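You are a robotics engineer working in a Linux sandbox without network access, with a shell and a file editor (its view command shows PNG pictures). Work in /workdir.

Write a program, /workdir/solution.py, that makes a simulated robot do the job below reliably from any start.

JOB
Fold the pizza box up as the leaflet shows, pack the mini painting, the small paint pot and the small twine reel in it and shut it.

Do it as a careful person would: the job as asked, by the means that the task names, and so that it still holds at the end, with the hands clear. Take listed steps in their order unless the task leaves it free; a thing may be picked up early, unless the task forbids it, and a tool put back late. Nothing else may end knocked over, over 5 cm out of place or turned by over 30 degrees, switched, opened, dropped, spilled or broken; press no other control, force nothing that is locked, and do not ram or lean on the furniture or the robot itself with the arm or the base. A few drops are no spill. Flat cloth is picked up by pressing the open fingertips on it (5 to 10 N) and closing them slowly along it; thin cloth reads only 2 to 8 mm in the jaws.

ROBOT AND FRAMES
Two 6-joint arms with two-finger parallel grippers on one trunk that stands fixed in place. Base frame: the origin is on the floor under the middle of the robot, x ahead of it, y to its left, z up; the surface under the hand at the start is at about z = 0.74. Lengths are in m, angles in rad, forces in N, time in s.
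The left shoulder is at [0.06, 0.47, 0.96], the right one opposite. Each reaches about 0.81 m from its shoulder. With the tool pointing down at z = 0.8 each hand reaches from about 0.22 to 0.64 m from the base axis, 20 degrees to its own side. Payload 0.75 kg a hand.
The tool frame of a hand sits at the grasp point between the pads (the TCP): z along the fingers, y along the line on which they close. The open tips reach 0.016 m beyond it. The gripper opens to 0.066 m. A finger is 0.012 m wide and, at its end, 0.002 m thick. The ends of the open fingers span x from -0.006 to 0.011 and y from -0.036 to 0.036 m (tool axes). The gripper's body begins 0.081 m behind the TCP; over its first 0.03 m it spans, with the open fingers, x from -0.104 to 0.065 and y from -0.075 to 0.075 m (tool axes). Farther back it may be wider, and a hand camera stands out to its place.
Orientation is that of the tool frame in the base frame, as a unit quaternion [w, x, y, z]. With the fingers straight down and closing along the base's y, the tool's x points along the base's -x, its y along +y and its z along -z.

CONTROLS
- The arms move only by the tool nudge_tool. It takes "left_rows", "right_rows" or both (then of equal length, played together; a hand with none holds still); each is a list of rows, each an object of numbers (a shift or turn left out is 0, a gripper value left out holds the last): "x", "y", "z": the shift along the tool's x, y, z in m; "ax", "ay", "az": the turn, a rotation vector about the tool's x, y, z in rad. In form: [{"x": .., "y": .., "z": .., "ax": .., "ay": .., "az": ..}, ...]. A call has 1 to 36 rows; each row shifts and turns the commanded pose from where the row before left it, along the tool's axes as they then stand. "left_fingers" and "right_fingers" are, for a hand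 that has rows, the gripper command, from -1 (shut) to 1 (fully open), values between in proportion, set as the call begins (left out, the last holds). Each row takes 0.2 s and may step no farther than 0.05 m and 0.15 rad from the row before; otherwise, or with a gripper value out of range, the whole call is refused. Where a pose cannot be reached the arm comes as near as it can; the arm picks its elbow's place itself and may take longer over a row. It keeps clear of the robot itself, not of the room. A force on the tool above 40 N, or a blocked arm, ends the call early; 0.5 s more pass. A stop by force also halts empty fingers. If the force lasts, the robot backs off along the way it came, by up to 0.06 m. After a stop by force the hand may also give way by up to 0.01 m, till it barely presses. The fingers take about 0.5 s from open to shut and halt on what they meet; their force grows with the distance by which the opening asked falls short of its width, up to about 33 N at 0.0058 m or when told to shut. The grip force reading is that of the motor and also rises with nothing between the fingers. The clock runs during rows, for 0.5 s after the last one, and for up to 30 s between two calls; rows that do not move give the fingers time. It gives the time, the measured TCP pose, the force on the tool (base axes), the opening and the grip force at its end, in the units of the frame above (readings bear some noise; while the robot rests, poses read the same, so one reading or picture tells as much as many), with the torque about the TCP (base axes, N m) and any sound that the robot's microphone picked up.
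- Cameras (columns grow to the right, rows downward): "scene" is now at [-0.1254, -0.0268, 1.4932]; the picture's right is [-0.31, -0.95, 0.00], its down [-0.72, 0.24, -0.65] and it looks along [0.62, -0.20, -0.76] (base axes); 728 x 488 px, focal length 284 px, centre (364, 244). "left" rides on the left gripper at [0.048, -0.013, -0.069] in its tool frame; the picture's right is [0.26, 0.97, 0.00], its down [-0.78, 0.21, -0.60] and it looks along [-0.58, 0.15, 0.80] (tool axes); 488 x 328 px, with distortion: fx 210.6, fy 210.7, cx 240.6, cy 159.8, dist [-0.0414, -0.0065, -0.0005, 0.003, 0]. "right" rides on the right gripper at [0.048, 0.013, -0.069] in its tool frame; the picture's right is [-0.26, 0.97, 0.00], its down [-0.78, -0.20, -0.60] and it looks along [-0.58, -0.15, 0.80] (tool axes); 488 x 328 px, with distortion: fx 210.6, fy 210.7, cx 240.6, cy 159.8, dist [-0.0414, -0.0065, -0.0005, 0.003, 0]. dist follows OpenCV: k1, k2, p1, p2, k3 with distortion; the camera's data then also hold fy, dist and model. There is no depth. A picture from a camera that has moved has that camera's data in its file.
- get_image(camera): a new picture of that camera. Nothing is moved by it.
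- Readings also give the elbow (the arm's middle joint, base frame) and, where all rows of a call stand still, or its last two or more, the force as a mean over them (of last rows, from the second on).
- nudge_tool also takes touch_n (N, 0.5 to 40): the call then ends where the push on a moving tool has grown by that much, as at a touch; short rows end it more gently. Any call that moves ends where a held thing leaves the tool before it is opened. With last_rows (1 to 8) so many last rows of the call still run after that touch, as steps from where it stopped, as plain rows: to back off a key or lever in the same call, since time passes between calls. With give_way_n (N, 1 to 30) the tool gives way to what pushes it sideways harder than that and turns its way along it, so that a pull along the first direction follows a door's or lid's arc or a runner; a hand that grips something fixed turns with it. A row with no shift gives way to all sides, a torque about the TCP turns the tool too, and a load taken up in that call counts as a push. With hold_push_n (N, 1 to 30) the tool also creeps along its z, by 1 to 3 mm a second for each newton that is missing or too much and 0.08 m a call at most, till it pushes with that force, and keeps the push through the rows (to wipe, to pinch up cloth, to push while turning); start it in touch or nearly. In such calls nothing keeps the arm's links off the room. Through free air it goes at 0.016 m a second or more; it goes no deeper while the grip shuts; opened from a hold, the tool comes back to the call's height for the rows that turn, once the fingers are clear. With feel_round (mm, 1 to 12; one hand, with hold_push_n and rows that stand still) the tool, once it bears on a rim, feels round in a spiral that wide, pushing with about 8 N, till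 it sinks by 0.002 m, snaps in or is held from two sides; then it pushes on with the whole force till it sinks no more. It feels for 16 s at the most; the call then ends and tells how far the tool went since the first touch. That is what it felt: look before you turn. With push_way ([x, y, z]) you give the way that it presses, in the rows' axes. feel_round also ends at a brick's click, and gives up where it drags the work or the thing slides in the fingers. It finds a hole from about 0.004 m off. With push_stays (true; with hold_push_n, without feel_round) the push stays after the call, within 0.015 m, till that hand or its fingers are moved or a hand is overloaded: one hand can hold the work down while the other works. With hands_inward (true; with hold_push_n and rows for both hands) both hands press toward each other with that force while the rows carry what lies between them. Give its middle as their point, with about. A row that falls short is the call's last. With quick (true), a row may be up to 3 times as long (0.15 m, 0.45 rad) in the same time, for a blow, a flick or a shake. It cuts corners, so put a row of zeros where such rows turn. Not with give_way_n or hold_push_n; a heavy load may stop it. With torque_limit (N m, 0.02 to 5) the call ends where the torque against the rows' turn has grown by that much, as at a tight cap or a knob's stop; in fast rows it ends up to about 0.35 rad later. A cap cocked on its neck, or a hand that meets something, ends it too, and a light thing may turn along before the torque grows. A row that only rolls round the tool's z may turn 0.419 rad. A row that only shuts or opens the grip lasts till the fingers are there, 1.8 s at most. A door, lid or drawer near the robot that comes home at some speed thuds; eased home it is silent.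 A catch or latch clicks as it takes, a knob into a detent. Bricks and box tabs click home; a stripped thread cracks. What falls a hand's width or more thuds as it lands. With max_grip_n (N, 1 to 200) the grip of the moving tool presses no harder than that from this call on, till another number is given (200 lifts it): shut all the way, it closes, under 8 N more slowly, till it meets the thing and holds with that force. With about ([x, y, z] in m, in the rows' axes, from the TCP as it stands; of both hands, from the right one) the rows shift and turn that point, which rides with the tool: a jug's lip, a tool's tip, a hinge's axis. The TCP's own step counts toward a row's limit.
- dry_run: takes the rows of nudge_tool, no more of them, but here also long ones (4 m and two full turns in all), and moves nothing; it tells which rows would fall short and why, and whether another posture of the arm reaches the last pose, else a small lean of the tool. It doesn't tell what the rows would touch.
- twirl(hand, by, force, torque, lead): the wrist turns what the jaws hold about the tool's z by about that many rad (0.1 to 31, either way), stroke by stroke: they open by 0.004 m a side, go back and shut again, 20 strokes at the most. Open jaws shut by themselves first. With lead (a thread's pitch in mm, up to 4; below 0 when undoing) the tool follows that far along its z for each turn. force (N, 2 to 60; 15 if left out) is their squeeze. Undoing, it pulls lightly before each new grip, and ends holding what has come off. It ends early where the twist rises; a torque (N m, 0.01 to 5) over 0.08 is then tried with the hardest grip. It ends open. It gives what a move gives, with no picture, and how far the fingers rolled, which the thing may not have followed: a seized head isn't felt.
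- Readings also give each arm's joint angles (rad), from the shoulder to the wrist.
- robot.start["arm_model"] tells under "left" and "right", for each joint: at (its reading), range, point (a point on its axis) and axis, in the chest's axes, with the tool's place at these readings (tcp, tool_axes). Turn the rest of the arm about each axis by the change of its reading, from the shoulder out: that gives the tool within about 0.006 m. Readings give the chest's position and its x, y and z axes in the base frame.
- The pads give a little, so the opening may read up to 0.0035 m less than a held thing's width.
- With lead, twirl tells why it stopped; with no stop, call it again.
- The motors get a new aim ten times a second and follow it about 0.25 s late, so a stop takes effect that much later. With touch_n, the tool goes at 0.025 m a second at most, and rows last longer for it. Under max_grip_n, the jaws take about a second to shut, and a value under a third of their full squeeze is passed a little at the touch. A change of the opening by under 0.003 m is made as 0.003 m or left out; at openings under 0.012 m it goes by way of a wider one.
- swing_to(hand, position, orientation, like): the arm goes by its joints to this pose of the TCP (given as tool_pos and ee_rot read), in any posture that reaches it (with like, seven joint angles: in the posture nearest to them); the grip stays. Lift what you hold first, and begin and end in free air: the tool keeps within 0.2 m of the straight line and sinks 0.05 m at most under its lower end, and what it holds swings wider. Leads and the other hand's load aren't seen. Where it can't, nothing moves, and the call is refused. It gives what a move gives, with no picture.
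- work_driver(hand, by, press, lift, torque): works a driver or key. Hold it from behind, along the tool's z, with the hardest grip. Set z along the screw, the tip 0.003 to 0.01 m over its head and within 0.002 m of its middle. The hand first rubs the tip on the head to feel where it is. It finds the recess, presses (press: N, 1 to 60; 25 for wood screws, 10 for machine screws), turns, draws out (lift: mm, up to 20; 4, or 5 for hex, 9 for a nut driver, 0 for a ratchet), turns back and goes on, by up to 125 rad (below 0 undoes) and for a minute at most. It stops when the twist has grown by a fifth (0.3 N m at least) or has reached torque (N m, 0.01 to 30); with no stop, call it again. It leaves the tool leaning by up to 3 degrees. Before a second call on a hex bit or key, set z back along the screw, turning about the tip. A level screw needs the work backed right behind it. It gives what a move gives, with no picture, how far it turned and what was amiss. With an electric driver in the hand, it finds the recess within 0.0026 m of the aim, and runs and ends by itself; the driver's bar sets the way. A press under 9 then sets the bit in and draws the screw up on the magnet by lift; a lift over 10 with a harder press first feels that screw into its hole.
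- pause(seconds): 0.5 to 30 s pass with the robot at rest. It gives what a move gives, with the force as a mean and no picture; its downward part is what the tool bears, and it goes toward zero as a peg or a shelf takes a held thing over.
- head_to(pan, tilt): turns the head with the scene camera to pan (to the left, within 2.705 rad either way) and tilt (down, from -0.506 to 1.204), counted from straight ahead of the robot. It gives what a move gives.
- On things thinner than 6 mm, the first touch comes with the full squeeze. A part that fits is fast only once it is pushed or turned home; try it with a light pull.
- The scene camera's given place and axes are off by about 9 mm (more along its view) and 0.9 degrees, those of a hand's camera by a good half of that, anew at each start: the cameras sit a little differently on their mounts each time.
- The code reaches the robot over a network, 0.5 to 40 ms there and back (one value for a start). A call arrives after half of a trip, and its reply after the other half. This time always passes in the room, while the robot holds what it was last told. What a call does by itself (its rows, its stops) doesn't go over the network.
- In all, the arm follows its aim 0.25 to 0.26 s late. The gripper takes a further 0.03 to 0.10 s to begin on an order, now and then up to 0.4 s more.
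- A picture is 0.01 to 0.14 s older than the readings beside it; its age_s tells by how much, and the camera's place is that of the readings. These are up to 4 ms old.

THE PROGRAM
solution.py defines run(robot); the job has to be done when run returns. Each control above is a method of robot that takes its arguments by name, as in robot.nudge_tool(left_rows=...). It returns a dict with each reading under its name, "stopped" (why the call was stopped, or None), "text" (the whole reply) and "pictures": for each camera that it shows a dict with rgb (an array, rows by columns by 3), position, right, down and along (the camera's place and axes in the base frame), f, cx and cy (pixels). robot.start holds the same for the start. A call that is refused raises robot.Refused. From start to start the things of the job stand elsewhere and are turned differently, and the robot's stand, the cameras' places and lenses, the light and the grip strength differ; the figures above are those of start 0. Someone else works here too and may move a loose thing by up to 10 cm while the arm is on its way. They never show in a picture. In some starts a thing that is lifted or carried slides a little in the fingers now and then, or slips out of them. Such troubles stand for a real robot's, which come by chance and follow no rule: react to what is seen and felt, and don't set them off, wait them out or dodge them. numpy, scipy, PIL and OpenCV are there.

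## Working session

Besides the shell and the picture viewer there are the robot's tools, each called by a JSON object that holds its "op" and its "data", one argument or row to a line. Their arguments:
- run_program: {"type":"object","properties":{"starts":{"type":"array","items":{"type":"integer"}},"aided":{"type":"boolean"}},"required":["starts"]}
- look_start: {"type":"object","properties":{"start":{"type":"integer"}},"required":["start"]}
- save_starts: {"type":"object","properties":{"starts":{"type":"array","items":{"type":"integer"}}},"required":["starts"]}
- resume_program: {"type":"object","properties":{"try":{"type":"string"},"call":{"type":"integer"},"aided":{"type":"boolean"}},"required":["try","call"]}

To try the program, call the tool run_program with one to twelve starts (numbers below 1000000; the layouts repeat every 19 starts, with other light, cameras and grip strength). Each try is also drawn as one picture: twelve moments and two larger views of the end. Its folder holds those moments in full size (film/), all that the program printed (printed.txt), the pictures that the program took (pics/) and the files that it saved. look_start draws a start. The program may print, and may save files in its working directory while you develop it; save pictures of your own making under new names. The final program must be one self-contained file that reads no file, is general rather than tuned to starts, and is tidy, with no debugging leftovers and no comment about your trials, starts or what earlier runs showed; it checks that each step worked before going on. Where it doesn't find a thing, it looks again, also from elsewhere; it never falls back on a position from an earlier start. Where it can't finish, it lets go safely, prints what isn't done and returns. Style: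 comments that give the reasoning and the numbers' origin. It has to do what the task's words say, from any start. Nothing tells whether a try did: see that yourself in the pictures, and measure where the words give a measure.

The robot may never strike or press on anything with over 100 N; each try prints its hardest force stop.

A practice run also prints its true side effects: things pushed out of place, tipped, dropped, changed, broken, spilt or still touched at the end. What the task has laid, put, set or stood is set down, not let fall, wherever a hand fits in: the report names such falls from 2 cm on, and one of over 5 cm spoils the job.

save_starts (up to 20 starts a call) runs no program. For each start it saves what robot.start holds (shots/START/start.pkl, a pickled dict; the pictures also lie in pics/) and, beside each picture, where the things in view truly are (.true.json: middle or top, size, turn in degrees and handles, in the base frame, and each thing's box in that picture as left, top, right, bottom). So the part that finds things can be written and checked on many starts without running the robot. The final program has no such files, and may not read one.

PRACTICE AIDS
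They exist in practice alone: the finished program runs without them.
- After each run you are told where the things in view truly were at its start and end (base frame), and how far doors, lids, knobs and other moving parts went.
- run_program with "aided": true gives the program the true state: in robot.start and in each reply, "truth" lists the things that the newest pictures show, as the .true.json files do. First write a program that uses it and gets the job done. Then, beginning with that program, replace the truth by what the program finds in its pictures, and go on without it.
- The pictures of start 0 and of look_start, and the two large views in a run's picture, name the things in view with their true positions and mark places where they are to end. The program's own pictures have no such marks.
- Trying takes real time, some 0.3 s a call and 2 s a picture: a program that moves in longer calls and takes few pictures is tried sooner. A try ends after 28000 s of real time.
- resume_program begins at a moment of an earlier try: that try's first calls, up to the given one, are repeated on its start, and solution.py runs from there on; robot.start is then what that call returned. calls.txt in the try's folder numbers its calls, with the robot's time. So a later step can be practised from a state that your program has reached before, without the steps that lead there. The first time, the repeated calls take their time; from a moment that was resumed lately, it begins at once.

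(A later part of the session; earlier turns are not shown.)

```bash
cd /workdir; ls; wc -l src/*.py ops.py harness.py; cat ops.py
```

```text
__pycache__
bl.py
bl2.py
core.py
dev.py
harness.py
mk.py
mont.py
ops.py
pics
rig.py
runs
shots
solution.py
src
start0
t1.py
t2.py
t3.py
t4.py
t5.py
t6.py
t7.py
t8.py
tg.py
tk.py
tmp
tr.py
  142 src/a_base.py
  253 src/b_arm.py
  265 src/c_blank.py
   72 src/e_job.py
  181 ops.py
   89 harness.py
 1002 total
from harness import *
def sync_truth(j):
    """dev: box place from the truth"""
    for c in ('scene','right','left'):
        j.robot.get_image(camera=c); T=j.robot.fresh
        if 'pizza box' in T: break
    b=T['pizza box']; yaw=np.radians(b['yaw']-180)
    if 'pizza box lid' in T and 'pizza box front wall' in T and abs(T['pizza box back wall']['now'] if 'pizza box back wall' in T else 0)<2:
        d=np.array(T['pizza box front wall']['pivot'])-T['pizza box lid']['pivot']; yaw=np.arctan2(-d[0],d[1])
    j.place=np.array([*b['centre'][:2],wrap(yaw)]); return j.place*[1000,1000,57.3]
def line(j,a,tag):
    L=j.robot.last; t=min(tips(j,a),key=lambda t:t[2]+abs(t[0])*0.1)
    return '%s A %s w %.1f F %s g %.0f'%(tag,t.round(),a.width*1e3,np.round(L[a.name+'_contact_force']),L[a.name+'_grip_force'])
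def pinch_width(L,d,th,t):
    """opening (mm) at which the outer finger touches a wall at th"""
    w=(L*cosd(th)+d)*cosd(t)+(L*sind(th)-1.5)*sind(t)+1.5*sind(th-t)
    if th-t>85: w=max(w,(d*sind(th)+1.5*(1+cosd(th)))/sind(th-t))
    return w
def pinch_plan(L,d,rest,tmax,upto):
    out=[]
    for th in np.arange(rest+8,upto+0.1,1.0):
        t=np.clip(th-78,0,tmax) if rest<60 else np.clip(th-88,0,tmax)
        if (L*cosd(th)+d)*cosd(t)+(L*sind(th)-1.5)*sind(t)<0: break
        out.append((t,pinch_width(L,d,th,t),th))
    steps=[out[0]]
    for e in out[1:]:
        if e[0]-steps[-1][0]>=16 or steps[-1][1]-e[1]>=8 or e is out[-1]: steps.append(e)
    return steps
class Stopped(Exception): pass
def resync(j,a): j.swing(a,*a.forward(a.joints+0))
class Pinch:
    def __init__(p,j,a,crease,out,L,key,s=1,verbose=True):
        p.__dict__.update(j=j,a=a,crease=crease,out=out,L=L,key=key,s=s,verbose=verbose,t=0,N=24); p.o=D(j,*out,0)
    def R(p,t): return tool_axes(p.o*sind(t)-UP*cosd(t),-p.s*(p.o*cosd(t)+UP*sind(t)))
    def tip(p,w): return TIP+[0,p.s*(w/2+0.002),0]
    def pose(p,h,t=0): return p.anchor+UP*h-p.R(t)@p.tip(OPEN),p.R(t)
    def down(p,d,t,N,far=False):
        j,a=p.j,p.a; p.o=D(j,*p.out,0); p.anchor=B(j,*p.crease,3)-p.o*(d+2)*MM; p.N=N; p.t=t; p.strict=True
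        if far: j.travel(a,a.inverse(*p.pose(0.075,t)),OPEN)
        j.move(a,[p.pose(0.006,t)],OPEN,0.012,max_grip_n=200)
        j.play({a:[a.pressing(p.anchor,p.R(t),p.tip(OPEN),-UP*f,a.goal) for f in np.linspace(4,N,4)]})
    def step(p,t,w,cmd,G,P=0,say=True,n=1):
        j,a=p.j,p.a; qs=[]; q=a.goal; w0=a.width; m=int(abs(t-p.t)/5)+1
        for k in range(1,m+1):
            qs.append(a.pressing(p.anchor,p.R(p.t+(t-p.t)*k/m),p.tip(w if abs(w-w0)>0.005 else w0+(w-w0)*k/m),-UP*p.N-p.o*P,q,min(31,p.N+8) if P<5 else 35)); q=qs[-1][0]
        ok=j.play({a:qs+qs[-1:]*(n-1)},None if cmd is None else {a:cmd},max_grip_n=G if cmd is not None else p.G); p.t=t; p.G=G if cmd is not None else p.G
        if p.verbose and say: print(line(j,a,'t%d/%.0f'%(t,w*1e3)),'wall',ang(j,p.key,a.name),j.robot.fresh.get('pizza box',{}).get('centre',[0])[:2])
        if not ok and p.strict: raise Stopped()
    def back(p,to=0):
        p.N=12; p.strict=False; t,w=p.t,p.a.width; n=int((OPEN-w)/0.008)+1; p.step(t,w,None,12,say=False)
        for k in range(1,n+1):
            wk=w+(OPEN-w)*k/n; p.step(t+(to-t)*k/n,wk,wk,12,say=False)
    def up(p,h):
        j,a=p.j,p.a
        j.play({a:[a.pressing(p.anchor,p.R(p.t),p.tip(OPEN),-UP*f,a.goal) for f in (12,2)]+[a.inverse(*p.pose(x,p.t)) for x in np.arange(0.006,h+0.001,0.012)]},max_grip_n=200)
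    def catch(p,d,expect,t,N,far=False):
        a=p.a
        for k in range(5):
            p.down(d,t,N,far and k==0); p.step(p.t,expect,expect-0.008,9,n=2,say=False)
            miss=a.width-expect
            if -0.0045<miss<0.003: return True
            print('  miss %.1f at t %.1f'%(miss*1e3,t)); p.up(0.006); p.j.grip(a,OPEN); t+=1 if miss>0 else -0.7
        raise Stuck('edge')
    def lift(p,steps):
        a=p.a
        for t,P,g in steps:
            cmd=a.width-0.006; p.step(t,a.width-0.001,cmd,g,P=P)
    def fold(p,d,rest,tmax,upto=178):
        for t,w,th in pinch_plan(p.L,d,rest,tmax,upto):
            p.step(t,max(w*MM,p.a.width-0.009),max(0,w*MM-0.001),12,P=2)
        return th
def wall(j,a,crease,out,L,key,s=1,verbose=True,want=68,upto=141):
    p=Pinch(j,a,crease,out,L,key,s,verbose); r=0; far=True
    for k in range(8):
        if r>=want: break
        try:
            if r<29:
                d=58-L if r<10 else 65-L
                p.catch(d,(d+L*cosd(r))*MM,-2.6 if r<2 else -1,27 if r<2 else 22,far)
                p.lift(((6,2,15),(16,3,15)) if r<2 else ((19,3,12),(36,4,7),(55,4,4)))
            else:
                d=min(L+2,61-L*cosd(r)); p.down(d,0,17,far); p.fold(d,r,*((50,upto) if r<60 or upto<150 else (36,178)))
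        except Stopped: pass
        p.back(); p.up(0.006); far=a.lost
        if a.lost: j.move(a,[p.pose(0.07)]); resync(j,a)
        r=ang(j,key,a.name); print(key,'d %.0f rest'%d,r,sync_truth(j))
    j.move(a,[p.pose(0.08)])
def shift(j,a,s,to,lean=-10):
    """clamp a side wall and move the box"""
    pose=lambda h,o=0: at(j,(s*(91.7+o),0,h),tool(j,(0,lean),(-1,0,0)))
    go_over(j,a,pose(70,7),0.045,0.08); j.move(a,[pose(24,7)],step=0.012); j.move(a,[pose(24),pose(24)],0.0,max_grip_n=20)
    start=j.place.copy(); poses=[]
    for k in np.linspace(0,1,12)[1:]:
        j.place=start+(np.array(to)-start)*k; poses.append(pose(24))
    j.move(a,poses); j.grip(a,0.04,max_grip_n=200); j.move(a,[pose(70,5)])
    print('moved',sync_truth(j))
def tool(j,lean,closing):
    """lean: (du,dv) degrees by which the hand's body leans that way; closing: box frame"""
    z=-unit([np.tan(np.radians(lean[0])),np.tan(np.radians(lean[1])),1])
    return tool_axes(D(j,*z),D(j,*closing))
def at(j,p,R,w=0,s=0): return B(j,*p)-R@(TIP+[0,s*w/2,0]),R
def go_over(j,a,pose,w=None,h=0.10):
    p,R=a.forward(a.goal)
    j.travel(a,a.inverse(pose[0]+UP*max(0,TABLE+h-pose[0][2]),pose[1]),w)
def hold(j,a,u,v,R,N=21):
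    go_over(j,a,at(j,(u,v,3),R),0.0); j.move(a,[at(j,(u,v,9),R)],step=0.012)
    j.play({a:[a.pressing(B(j,u,v,3),R,TIP,-UP*f,a.goal) for f in np.linspace(3,N,3)]})
def release(j,a,h=0.09):
    p,R=a.forward(a.goal); j.move(a,[(p+UP*0.003,R),(p+UP*h,R)],step=0.012)
def dr(a): return np.array([cosd(a),sind(a)])
def roll_point(F,th,r): return np.array([96.4,1.5])+48.2*dr(F)+6*dr(F+th/2)+r*dr(F+th)+1.5*dr(F+th-90)
def angs(j,keys,cams=('scene','left','right')):
    inv={v:n for n,v in SHORT.items()}; out={}
    for c in cams:
        j.robot.get_image(camera=c)
        for k in keys:
            t=j.robot.fresh.get('pizza box '+inv[k])
            if t: out[k]=t['now']
        if len(out)==len(keys): break
    return ' '.join('%s=%.0f'%(k,out[k]) for k in keys if k in out)
def lip(j,a):
    p=Pinch(j,a,(0,144.6),(0,1),53.7,'I',1,False)
    for k,steps in enumerate((((6,2,15),(16,3,15),(24,3,12)),((19,3,12),(36,4,7)))):
        try: p.catch(5,0.0587,-2.6 if k==0 else -1,27 if k==0 else 22,k==0); p.lift(steps)
        except Stopped: pass
        r=angs(j,'FTI',('right',)); p.back(); p.up(0.006); print('lip',r,'rest',angs(j,'FTI',('right',)))
        if a.lost: j.move(a,[p.pose(0.07)]); resync(j,a)
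    j.move(a,[p.pose(0.08)])
def pry(j,l,side=-10):
    R=tool(j,(side,15),(0,1,0)); pt=TIP+[0,OPEN/2,0]
    def push(v,z,fv,fz,q): return l.pressing(B(j,0,v,z),R,pt,D(j,0,fv,fz),q)
    Q=lambda v,z: at(j,(0,v,z),R,OPEN,1)
    go_over(j,l,Q(208,4),OPEN); j.move(l,[Q(208,4)],step=0.012)
    qs=[]; q=l.goal
    for e in ((206,0.6,0,-4),(202,0.6,0,-5),(198.3,0.6,-3,-5),(198.3,0.6,-7,-5),(198.3,0.6,-11,-4),(198.3,0.6,-11,0)): qs.append(push(*e,q)); q=qs[-1][0]
    j.play({l:qs}); print('pry',tips(j,l)[0],np.round(j.robot.last['left_contact_force'])); qs=[]
    for F in (2,6,11,17,23):
        v,z=roll_point(F,F*0.7,47.7); qs.append(push(v,z+0.8,*(-11*dr(F*1.3)+2.5*dr(F+90)),q)); q=qs[-1][0]
    j.play({l:qs}); print('pry',tips(j,l)[0],angs(j,'FTI'))
    j.move(l,[Q(196,35),Q(204,25),Q(212,10)],step=0.015); print('rest',angs(j,'FTI'),sync_truth(j))
def raise_front(j,l,side=-10):
    R=tool(j,(side,30),(0,1,0)); Q=lambda v,z: at(j,(0,v,z),R,OPEN,1)
    j.move(l,[Q(212,2),Q(203,1),Q(192,1.5)],step=0.007)
    path=[Q(*roll_point(F,th,40)) for F,th in ((10,15),(30,22),(50,24),(70,24),(86,24))]
    j.move(l,path,step=0.008); print(angs(j,'FTI'))
    j.move(l,path[3:1:-1]+[Q(170,70),Q(185,80),Q(185,110)],step=0.012); print('rest',angs(j,'FTI'))
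def roll(j,l,side=-5):
    def P(F,th,r,lean,w,off=0):
        v,z=roll_point(F,th,r)+off*dr(F+th-90); return at(j,(0,v,z),tool(j,(side,lean),(0,1,0)),w*MM,-1)
    go_over(j,l,P(40,10,42,40,56,15),0.056,0.12); j.move(l,[P(40,10,42,40,56,15),P(55,22,42,40,56),P(72,28,42,35,56)],step=0.008); print(angs(j,'FTI'))
    for F,th,r,lean,w in ((86,35,42,30,56),(86,60,42,22,56),(87,80,42,16,56),(88,95,42,10,52),(90,110,42,4,46),(91,125,41,0,41),(90,138,40,0,35),(90,150,39,0,28),(90,162,38,0,20),(90,172,38,0,14),(90,180,38,0,8)):
        j.move(l,[P(F,th,r,lean,w)],w*MM,step=0.006,turn=0.05); print((F,th,w),angs(j,['F','T','I','fS','fFE','nS','nFE']),np.round(j.robot.last['left_contact_force']),'w %.0f g %.0f'%(l.width*1e3,j.robot.last['left_grip_force']),(inB(j,l.pose()[0])-inB(j,l.forward(l.goal)[0])).round())
        if th in (95,138,180): keep_pic(j,j.robot.get_image(camera='scene')['pictures']['scene'],'th%d'%th,'scene')
    j.grip(l,0); print('shut',angs(j,['F','T','I','fS','fFE']),l.width)
    j.grip(l,0.03); release(j,l); print('rest',angs(j,['F','T','I','fS','fFE']))

def flatten(j,a,crease,out,L,key,s=1,keys=None,steps=((36,22),(36,17),(33,14))):
    p=Pinch(j,a,crease,out,L,key,s,False); d=L+1
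    p.anchor=B(j,*crease,3)-p.o*(d-7+2)*MM
    j.travel(a,a.inverse(*p.pose(0.075)),OPEN); j.move(a,[p.pose(0.022)],step=0.012)
    try:
        p.down(d,0,17)
        for t,w,th in pinch_plan(L,d,74,36,150): p.step(t,max(w*MM,a.width-0.009),max(0,w*MM-0.001),12,P=2)
        for t,w in steps:
            p.N=27; p.step(t,w*MM,w*MM,15,P=5); print(line(j,a,'t%d/%d'%(t,w)),angs(j,keys or [key],(a.name,'scene')),j.robot.fresh.get('pizza box',{}).get('centre'))
    except Stopped: pass
    p.back(); p.up(0.006); p.anchor+=p.o*0.004; j.move(a,[p.pose(0.08)])
    if a.lost: resync(j,a)
    print(key,'rest',angs(j,keys or [key],(a.name,'scene')),sync_truth(j))
def ear(j,a,s,e,key,lean=0):
    k=np.tan(np.radians(lean))*0.7
    def P(x,b,h,out=0,w=0):
        return at(j,(s*(91.7-x),e*(92.9+b+(46-h)*k),h),tool(j,(s*out,-e*lean),(e,0,0)),w,s*e)
    go_over(j,a,P(-50,10,14,0,OPEN),OPEN)
    j.move(a,[P(-50,10,14,0,OPEN),P(-36,30,13,4,OPEN),P(-12,45,12,10,OPEN)],step=0.01)
    j.move(a,[P(10,48,12,10,0.04),P(26,38,14,10,0.04),P(30,22,18,5,0.04),P(24,4,20,0,0.04)],0.04,step=0.01); r=[angs(j,[key,key[0]+'S'],(a.name,'scene'))]
    j.move(a,[P(16,4,20,0,0.026)],0.026,step=0.017); j.move(a,[P(14,4,20,0,0.012),P(12,20,20,0,0.012),P(0,21,20,0,0.012)],0.012,step=0.017)
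    j.move(a,[P(-32,21,20,0,0.056)],0.056,step=0.022); j.move(a,[P(-4,0,20),P(0,-30,20)],step=0.01); r+=[angs(j,[key,key[0]+'S'],(a.name,'scene'))]
    j.grip(a,0.014*(e>0),max_grip_n=10); r+=[round(a.width*1e3,1),angs(j,[key,key[0]+'S'],(a.name,'scene'))]
    j.grip(a,0.056,max_grip_n=200); j.move(a,[P(-2,22,20),P(-2,22,75)],step=0.012); r+=[angs(j,[key,key[0]+'S'],(a.name,'scene'))]
    print(r,sync_truth(j))
```

```bash
cd /workdir; cat src/a_base.py src/b_arm.py; cat harness.py; cat solution.py
```

```text
import itertools

import cv2
import numpy as np
from scipy.ndimage import map_coordinates
from scipy.optimize import least_squares
from scipy.spatial.transform import Rotation

MM = 0.001
TABLE = 0.74                    # height of the table top (given)
CARD = 0.003                    # thickness of the card
HANDS = ("left", "right")
UP = np.array([0.0, 0.0, 1.0])


class Stuck(Exception):
    """A step could not be done; the message says which."""


# ---------------------------------------------------------------- geometry

def unit(v):
    v = np.asarray(v, float)
    return v / (np.linalg.norm(v, axis=-1, keepdims=True) + 1e-12)


def rot(v):
    """Rotation matrix of a rotation vector."""
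    return cv2.Rodrigues(np.array(v, float))[0]


def rotvec(R):
    return Rotation.from_matrix(R).as_rotvec()


def rot_z(a):
    c, s = np.cos(a), np.sin(a)
    return np.array([[c, -s, 0], [s, c, 0], [0, 0, 1.0]])


def rot_y(a):
    c, s = np.cos(a), np.sin(a)
    return np.array([[c, 0, s], [0, 1.0, 0], [-s, 0, c]])


def wrap(a):
    return (a + np.pi) % (2 * np.pi) - np.pi


def sind(a):
    return np.sin(np.radians(a))


def cosd(a):
    return np.cos(np.radians(a))


def tool_axes(along, closing):
    """Orientation of a tool whose fingers point `along` and close on `closing`."""
    z = unit(along)
    y = unit(closing - z * np.dot(closing, z))
    return np.column_stack([np.cross(y, z), y, z])


DOWN = tool_axes(-UP, np.array([0.0, 1.0, 0.0]))


# ---------------------------------------------------------------- cameras

class Camera:
    """Pinhole camera with lens distortion; R's columns are right, down and along."""

    def __init__(self, R, t, lens):
        self.R, self.t, self.lens = R, t, lens

    @staticmethod
    def of(picture):
        axes = np.array([picture["right"], picture["down"], picture["along"]], float).T
        u, _, vt = np.linalg.svd(axes)
        lens = (picture["f"], picture.get("fy", picture["f"]), picture["cx"], picture["cy"],
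                *picture.get("dist", np.zeros(5)))
        return Camera(u @ vt, np.array(picture["position"], float), lens)

    def moved(self, x):
        """The camera shifted by x[:3] and turned by the rotation vector x[3:]."""
        return Camera(rot(x[3:]) @ self.R, self.t + x[:3], self.lens)

    def carried(self, p, R):
        """The camera, given in a frame, as seen from outside that frame (p, R)."""
        return Camera(R @ self.R, p + R @ self.t, self.lens)

    def depth(self, points):
        return (points - self.t) @ self.R[:, 2]

    def project(self, points):
        fx, fy, cx, cy, k1, k2, p1, p2, k3 = self.lens
        q = (np.asarray(points, float) - self.t) @ self.R
        z = np.maximum(q[..., 2], 1e-3)
        x, y = q[..., 0] / z, q[..., 1] / z
        r2 = np.minimum(x * x + y * y, 3.0)     # beyond this the lens polynomial folds back
        g = 1 + r2 * (k1 + r2 * (k2 + r2 * k3))
        return np.stack([fx * (x * g + 2 * p1 * x * y + p2 * (r2 + 2 * x * x)) + cx,
                         fy * (y * g + 2 * p2 * x * y + p1 * (r2 + 2 * y * y)) + cy], -1)

    def rays(self, pixels):
        fx, fy, cx, cy = self.lens[:4]
        K = np.array([[fx, 0, cx], [0, fy, cy], [0, 0, 1.0]])
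        pixels = np.asarray(pixels, float).reshape(-1, 1, 2)
        xy = cv2.undistortPoints(pixels, K, np.array(self.lens[4:], float))[:, 0]
        return np.column_stack([xy, np.ones(len(xy))]) @ self.R.T

    def on_level(self, pixels, z):
        """Where the pixels' rays meet the level plane at height z."""
        d = self.rays(pixels)
        return self.t + d * ((z - self.t[2]) / np.minimum(d[:, 2], -1e-3))[:, None]


def level_view(image, camera, xs, ys, z):
    """The picture resampled on the grid xs (rows) by ys (columns) at height z; NaN off the picture."""
    X, Y = np.meshgrid(xs, ys, indexing="ij")
    at = camera.project(np.stack([X, Y, np.full_like(X, z)], -1)).astype(np.float32)
    return cv2.remap(image.astype(np.float32), at[..., 0], at[..., 1], cv2.INTER_LINEAR,
                     borderMode=cv2.BORDER_CONSTANT, borderValue=(np.nan,) * 3)


def profiles(image, at, tangent, normal, steps):
    """Image values across edges: one row an edge point, averaged over 3 px along the edge."""
    xy = at[:, None] + normal[:, None] * steps[None, :, None]
    return sum(map_coordinates(image, [xy[..., 1] + k * tangent[:, 1:], xy[..., 0] + k * tangent[:, :1]],
                               order=1, mode="nearest") for k in (-1, 0, 1)) / 3


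def peaks(score, steps):
    """Place (to a fraction of a step) and height of each row's highest true peak."""
    inner = score[:, 1:-1]
    is_peak = (inner >= score[:, :-2]) & (inner >= score[:, 2:]) & (score[:, :-2] > 0) & (score[:, 2:] > 0)
    heights = np.where(is_peak, inner, 0)
    i = heights.argmax(1) + 1
    rows = np.arange(len(i))
    a, b, c = score[rows, i - 1], score[rows, i], score[rows, i + 1]
    fraction = np.clip(0.5 * (a - c) / np.minimum(a - 2 * b + c, -1e-9), -1, 1)
    return steps[i] + fraction * (steps[1] - steps[0]), heights[rows, i - 1]


# ---------------------------------------------------------------- the arms

# Link lengths and joint ranges, read off robot.start["arm_model"] with all joints turned to 0.
UPPER_ARM = np.array([0.0595, 0.0, 0.3])
FOREARM = 0.3
WRIST_TO_TCP = 0.1997
JOINT_LOW = np.array([-3.054, -1.815, 0.035, -3.054, -1.832, -3.054])
JOINT_HIGH = np.array([3.054, 1.221, 3.106, 3.054, 2.199, 3.054])
STIFFNESS = np.array([50.0, 290.0, 240.0, 78.0, 45.0, 15.0])   # N m/rad, from pressing on the table
OPEN = 0.066                    # widest opening (given)
TIP = np.array([0.0027, 0.0, 0.017])    # middle of the fingertips in the tool frame

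# The three straight edges of a finger's outline in its hand's picture (tool frame, y counted
# from the finger's pad), triangulated from pictures at several openings: the outer edge, the tip
# and the inner edge.
FINGER_EDGES = np.array([[[14.88, 17.51, -20.0], [7.54, 2.41, 15.86]],
                         [[7.54, 0.10, 15.86], [-2.18, 0.10, 15.89]],
                         [[-2.18, 0.10, 15.89], [-14.98, 3.60, -20.0]]]) * MM


def finger_outline(width):
    """Points on both fingers' outlines, their edges' directions and the fingers' sides."""
    points, directions, sides = [], [], []
    for side in (1, -1):
        mirror = np.array([1, side, 1])
        for (a, b), n in zip(FINGER_EDGES, (10, 6, 10)):
            for s in np.linspace(0.15, 0.85, n):
                points.append((a + (b - a) * s) * mirror + [0, side * width / 2, 0])
                directions.append(unit(b - a) * mirror)
                sides.append(side)
    return np.array(points), np.array(directions), np.array(sides)


class Arm:
    """Kinematics of one arm, with the errors of its readings once they have been measured.

    Joints are counted waist, shoulder, elbow, forearm roll, wrist pitch, tool roll, all
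    right-handed (the left arm's readings count its rolls the other way round)."""

    def __init__(self, name, start):
        self.name = name
        self.sign = 1 if name == "right" else -1
        self.shoulder = np.array([0.06, -0.47 * self.sign, 0.96])
        self.offsets = np.zeros(6)      # true joint angles less their readings
        self.mount = np.zeros(6)        # the camera's true place on the hand less the given one
        self.read(start)
        p, R = self.forward(self.joints)
        seen = Camera.of(start["pictures"][name])
        self.given_camera = Camera(R.T @ seen.R, R.T @ (seen.t - p), seen.lens)
        self.aim = self.joints.copy()   # the joint angles last commanded
        self.goal = self.joints.copy()  # the true joint angles last asked for
        self.heading = np.zeros(6)      # the way each joint last turned
        self.lost = False               # after a stop the command is known only roughly

    def read(self, reply):
        j = reply[self.name + "_joint angles"]
        s = self.sign
        self.joints = np.array([s * j[0], j[1], j[3], s * j[4], j[5], s * j[6]])
        # The position is read five times finer than the joints' rounding gives it: use that.
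        missing = np.array(reply[self.name + "_tool_pos"]) - self.forward(self.joints)[0]
        self.joints[:3] += np.linalg.lstsq(self.jacobian(self.joints)[:, :3], missing, rcond=0.05)[0]
        self.width = reply[self.name + "_width"]

    def frames(self, q):
        waist = rot_z(q[0])
        upper = waist @ rot_y(q[1])
        fore = upper @ rot_y(q[2])
        elbow = self.shoulder + upper @ UPPER_ARM
        wrist = elbow + fore[:, 2] * FOREARM
        rolled = fore @ rot_z(q[3])
        hand = rolled @ rot_y(q[4]) @ rot_z(q[5])
        axes = np.array([UP, waist[:, 1], waist[:, 1], fore[:, 2], rolled[:, 1], hand[:, 2]])
        pivots = np.array([self.shoulder, self.shoulder, elbow, wrist, wrist, wrist])
        return wrist + hand[:, 2] * WRIST_TO_TCP, hand, axes, pivots

    def forward(self, q):
        return self.frames(q)[:2]

    def jacobian(self, q, point=np.zeros(3)):
        p, R, axes, pivots = self.frames(q)
        return np.cross(axes, p + R @ point - pivots).T

    def inverse(self, p, R):
        """True joint angles (elbow up, wrist bent down) for a tool pose, or None out of reach."""
        w = p - R[:, 2] * WRIST_TO_TCP - self.shoulder
        a, b = np.linalg.norm(UPPER_ARM), FOREARM
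        cosine = (w @ w - a * a - b * b) / (2 * a * b)
        if abs(cosine) >= 1:
            return None
        bend = np.arccos(cosine)
        crank = np.arctan2(UPPER_ARM[0], UPPER_ARM[2])
        waist = np.arctan2(w[1], w[0])
        shoulder = (np.arctan2(np.hypot(w[0], w[1]), w[2])
                    - np.arctan2(b * np.sin(bend), a + b * np.cos(bend)) - crank)
        elbow = bend + crank
        M = (rot_z(waist) @ rot_y(shoulder + elbow)).T @ R
        return np.array([waist, shoulder, elbow, np.arctan2(M[1, 2], M[0, 2]),
                         np.arccos(np.clip(M[2, 2], -1, 1)), np.arctan2(M[2, 1], -M[2, 0])])

    def ease(self, q):
        """How far (rad) a posture is from the joints' stops, a straight elbow and a straight wrist."""
        if q is None:
            return -1.0
        q = q - self.offsets
        return min((q - JOINT_LOW).min(), (JOINT_HIGH - q).min(), q[2] - 0.45, q[4] - 0.2)

    def pose(self):
        """Where the tool truly is."""
        return self.forward(self.joints + self.offsets)

    def camera(self, joints):
        return self.given_camera.moved(self.mount).carried(*self.forward(joints + self.offsets))

    def lag(self, q, heading):
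        """By how much the command has to lead the joints, as measured over a few hundred moves.

        Friction holds each joint back by a fixed angle; shoulder and elbow also sag and rub
        more the more weight they carry."""
        p, _, _, pivots = self.frames(q)
        out = np.hypot(*(np.array([pivots[2], pivots[3], p]) - self.shoulder)[:, :2].T)
        load = out @ [6.9, 7.8, 3.4]    # N m at the shoulder, from the links' weights
        sag = np.array([0, -0.0028 * load, -0.0053, 0, -0.001, 0])
        rub = np.array([0.0024, 0.0055 + 0.0012 * load, 0.0072, 0.0033, 0.0037, 0.003])
        return sag + rub * heading

    def pressing(self, p, R, point, force, before, most=32):
        """The posture that puts the tool's `point` at p, and the strain that pushes with force.

        The force reading includes the joints' friction, up to 25 N of it, and a call ends at
        40 N. So a hand that bears on something gets only half of its lead for friction, on the
        way from the posture `before`, and the push is cut to what keeps the reading at `most` N."""
        q = self.inverse(p - R @ point, R)
        if q is None:
            raise Stuck("the %s arm does not reach" % self.name)
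        J = self.jacobian(q, point)
        lead = (self.lag(q, self.new_heading(q - before)) - self.lag(q, 0)) / 2
        read = np.linalg.solve(np.vstack([J, self.frames(q)[2].T]).T, STIFFNESS * lead)[:3]
        shares = np.linspace(1, 0.3, 36)
        fits = np.linalg.norm(shares[:, None] * force + read, axis=1) <= most
        force = force * (shares[fits.argmax()] if fits.any() else shares[-1])
        return q, J.T @ force / STIFFNESS - lead

    def new_heading(self, turn):
        return np.where(np.abs(turn) > 0.0008, np.sign(turn), self.heading)


def hand_hull(width):
    """Points on the hand's outside (tool frame), from its given size and from side pictures."""
    points = []
    for z, x0, x1, thick in ((16, -2, 8, 2.4), (-2, -9, 11, 10), (-20, -15, 15, 17.5), (-45, -20, 34, 24),
                             (-75, -20, 34, 24)):
        points += [(x, s * (width / MM / 2 + t), z) for x in (x0, x1) for s in (1, -1) for t in (0, thick)]
    points += itertools.product((-22, 22), (-75, -35, 35, 75), (-81, -111))     # rail
    points += itertools.product((-104, -65), (-25, 25), (-81, -135))            # housing at its back
    points += itertools.product((40, 65), (-25, 25), (-58, -85))                # camera
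    points += itertools.product((-32, 32), (-32, 32), (-150, -190, -230))       # wrist
    return np.array(points) * MM


def between(start, end, step=0.02, turn=0.1):
    """Poses along a straight move, at most `step` m and `turn` rad apart, without the first."""
    (p0, R0), (p1, R1) = start, end
    way = rotvec(R1 @ R0.T)
    n = int(max(1, np.ceil(np.linalg.norm(p1 - p0) / step), np.ceil(np.linalg.norm(way) / turn)))
    return [(p0 + (p1 - p0) * i / n, rot(way * i / n) @ R0) for i in range(1, n + 1)]


class Hands:
    """Moves the true tools, by turning wished poses into rows for nudge_tool."""

    def __init__(self, robot):
        self.robot = robot
        self.arms = {name: Arm(name, robot.start) for name in HANDS}
        self.heard = ""

    def note(self, reply):
        for arm in self.arms.values():
            arm.read(reply)
        self.heard += reply["text"]
        return reply

    def shot(self, name):
        picture = self.robot.get_image(camera=name)["pictures"][name]
        arm = self.arms.get(name)
        return Shot(name, picture, arm.joints.copy(), arm.width) if arm else Shot(name, picture)

    def swing(self, arm, p, R):
        """The one move to an absolute pose: afterwards the commanded pose is known exactly."""
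        x, y, z, w = Rotation.from_matrix(R).as_quat()
        q = arm.inverse(p, R)
        like = [arm.sign * q[0], q[1], 0.0, q[2], arm.sign * q[3], q[4], arm.sign * q[5]]
        self.note(self.robot.swing_to(hand=arm.name, position=p.tolist(), orientation=[w, x, y, z],
                                      like=[float(a) for a in like]))
        arm.aim, arm.goal, arm.lost = q, arm.joints + arm.offsets, False

    def rows(self, arm, postures):
        """Rows that take the true joints through the postures, one list for each posture."""
        p0, R0 = arm.forward(arm.aim)
        groups = []
        for q in postures:
            q, strain = q if isinstance(q, tuple) else (q, np.zeros(6))
            arm.heading = arm.new_heading(q - arm.goal)
            arm.goal = q
            arm.aim = q + strain - arm.offsets + arm.lag(q, arm.heading)
            groups.append([])
            for p, R in between((p0, R0), arm.forward(arm.aim), 0.048, 0.145):
                values = np.r_[R0.T @ (p - p0), rotvec(R0.T @ R)]
                groups[-1].append(dict(zip(("x", "y", "z", "ax", "ay", "az"), values.tolist())))
                p0, R0 = p, R
        return groups

    def play(self, postures, widths=None, **options):
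        """Plays {arm: true postures} together, in step; widths are openings set at the start."""
        groups = {arm: self.rows(arm, qs) for arm, qs in postures.items()}
        rows = {arm: [] for arm in groups}
        for together in itertools.zip_longest(*groups.values(), fillvalue=[]):
            n = max(len(group) for group in together)
            for arm, group in zip(groups, together):
                rows[arm] += group + [{}] * (n - len(group))
        count = len(next(iter(rows.values())))
        fingers = {arm.name + "_fingers": float(np.clip(2 * w / OPEN - 1, -1, 1))
                   for arm, w in (widths or {}).items()}
        for first in range(0, count, 36):
            part = {arm.name + "_rows": r[first:first + 36] for arm, r in rows.items()}
            reply = self.note(self.robot.nudge_tool(**part, **fingers, **options))
            if reply["stopped"]:
                for arm in groups:
                    arm.aim, arm.goal = arm.joints.copy(), arm.joints + arm.offsets
                    arm.heading, arm.lost = np.zeros(6), True
                return False
        return True

    def postures(self, arm, poses, step=0.02, turn=0.1):
        """True postures along straight moves through the poses."""
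        path, last = [], arm.forward(arm.goal)
        for pose in poses:
            path += between(last, pose, step, turn)
            last = pose
        postures = [arm.inverse(*pose) for pose in path]
        if any(q is None for q in postures):
            raise Stuck("the %s arm does not reach" % arm.name)
        return postures

    def move(self, arm, poses, width=None, step=0.02, turn=0.1, **options):
        """Straight moves through the poses, `step` m and `turn` rad a row."""
        widths = None if width is None else {arm: width}
        return self.play({arm: self.postures(arm, poses, step, turn)}, widths, **options)

    def grip(self, arm, width, **options):
        """Sets the opening and gives the fingers the second that they may need."""
        return self.play({arm: [arm.goal] * 3}, {arm: width}, **options)
"""dev helpers: call counting, checkpoints, truth printing"""
import signal, time, pickle, os, numpy as np, cv2
from core import *
np.set_printoptions(precision=1,suppress=True,linewidth=200)
def _late(*a): raise SystemExit('WATCHDOG')
signal.signal(signal.SIGALRM,_late); T0=time.time()
def pet():
    if time.time()-T0>1500: _late()
    signal.alarm(200)
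class Spy:
    def __init__(s,robot,n=0): pet(); s.r=robot; s.n=n; s.start=robot.start; s.Refused=robot.Refused; s.truth={t['name']:t for t in robot.start.get('truth',[])}; s.fresh={}; s.pics=[]
    def __getattr__(s,k):
        def f(**kw):
            s.n+=1; pet()
            r=getattr(s.r,k)(**kw)
            if k!='get_image': s.last=r
            if k=='get_image':
                s.fresh={t['name']:t for t in r.get('truth',[])}; s.truth.update(s.fresh)
            if r['stopped']: print('   [%d] STOPPED'%s.n,r['stopped'])
            for l in r['text'].split('\n'):
                if any(w in l.lower() for w in ('sound','click','thud','hear','short','slip','left the')): print('   [%d]'%s.n,l[:200])
            return r
        return f
def save(job,name):
    r=job.robot; job.robot=None
    pickle.dump((r.n,job.__dict__),open(f'ck_{name}.pkl','wb')); job.robot=r
    print('CHECKPOINT',name,'call',r.n)
def load(robot,path,cls=None):
    n,d=pickle.load(open('/workdir/runs/'+path+'.pkl','rb'))
    j=(cls or Job).__new__(cls or Job); j.__dict__.update(d); j.robot=Spy(robot,n)
    for a in j.arms.values(): a.__dict__.setdefault('lost',False)
    return j
SHORT={'left side':'fS','right side':'nS','left front ear':'fFE','right front ear':'nFE','left back ear':'fBE','right back ear':'nBE','front wall':'F','wall top':'T','inner wall':'I','back wall':'B','lid':'L','left lid wing':'fW','right lid wing':'nW','lid flap':'P'}
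def state(job,tag='',cam='scene',keep=True):
    r=job.robot.get_image(camera=cam); T=job.robot.fresh
    s=' '.join('%s=%.0f'%(v,T['pizza box '+k]['now']) for k,v in SHORT.items() if 'pizza box '+k in T and abs(T['pizza box '+k]['now'])>0.9)
    b=T.get('pizza box')
    print(f'[{job.robot.n}]',tag,'|',s,'|',(b['centre'],(b['yaw']+360)%360-180,b['tilt']) if b else '')
    if keep: keep_pic(job,r['pictures'][cam],tag,cam)
    return T
def keep_pic(job,p,tag,cam):
    im=p['rgb'][...,::-1].copy()
    if cam=='scene':
        c=Camera.of(p).project(np.array([job.place[0],job.place[1]-0.05,0.79])); k=p['f']*0.4
        M=np.array([[k/244,0,c[0]-k],[0,k/244,c[1]-k*328/488]])
        im=cv2.warpAffine(im,M,(488,328),flags=cv2.INTER_CUBIC|cv2.WARP_INVERSE_MAP)
    else: im=im[::-1,::-1].copy()
    cv2.putText(im,tag,(4,16),0,0.55,(0,0,255),2)
    job.robot.pics.append(im); P=job.robot.pics[-16:]; w=4 if len(P)>6 else 3
    P=P+[im*0]*(-len(P)%w)
    cv2.imwrite('sheet.png',np.vstack([np.hstack(P[i:i+w]) for i in range(0,len(P),w)]))

def B(j,u,v,h): return rot_z(j.place[2])@np.array([u,v,h])*MM+[j.place[0],j.place[1],TABLE]
def D(j,*d): return rot_z(j.place[2])@np.array(d,float)
def inB(j,p): return rot_z(j.place[2]).T@(p-[j.place[0],j.place[1],TABLE])/MM
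def tip_pose(p,R,w=0,s=0): return (p-R@(TIP+[0,s*w/2,0]),R)
def tips(j,a):
    p,R=a.pose(); return [inB(j,p+R@(TIP+[0,s*a.width/2,0])) for s in (1,-1)]
def rep(j,a,tag=''):
    L=j.robot.last; t=tips(j,a)
    print(f'[{j.robot.n}]',tag,'tips',t[0],t[1],'w %.1f'%(a.width*1e3),'F',rot_z(j.place[2]).T@np.array(L[a.name+'_contact_force']),'grip',L[a.name+'_grip_force'],'dq',(a.aim-a.joints)*1e3)
def observe(j,a,eye,target,tilt=None):
    d=unit(target-eye); h=unit([d[0],d[1],0]); el=np.arcsin(-d[2])
    side=np.cross(UP,h); e=el+0.63
    R=tool_axes(h*np.cos(e)-UP*np.sin(e),side)
    q=a.inverse(eye-R@a.given_camera.t,R)
    j.travel(a,q,OPEN)

_play=Hands.play
def _logged(self,postures,widths=None,**o):
    ok=_play(self,postures,widths,**o); L=self.robot.last
    if ok and 'out of reach' not in L['text'] and 'hold_push_n' not in o and not getattr(self.robot,'lost',0):
        with open('log.txt','a') as f:
            for a in postures: f.write(' '.join(map(str,[a.sign,*a.aim,*a.joints,*L[a.name+'_contact_force'],*L[a.name+'_ft_torque'],*a.heading]))+'\n')
    else: self.robot.lost=1
    return ok

_ga=Spy.__getattr__
Spy.lost=0

def pushing(a,p,R,F,w=0,s=0):
    q=a.inverse(*tip_pose(p,R,w,s))
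    return q,(a.jacobian(q,TIP+[0,s*w/2,0]).T@F)/STIFFNESS
def ang(j,k,cam='scene'):
    inv={v:n for n,v in SHORT.items()}
    for c in (cam,'scene','right','left'):
        j.robot.get_image(camera=c); t=j.robot.fresh.get('pizza box '+inv[k])
        if t: return t['now']
    return np.nan
import sys; sys.path.insert(0,'/workdir')
from ops import *
def run(robot):
    j=load(robot,'046_start12/ck_front'); a=j.arms['right']; l=j.arms['left']
    pry(j,l); raise_front(j,l); state(j,'front'); save(j,'front')
    roll(j,l); state(j,'rolled'); save(j,'rolled')
```

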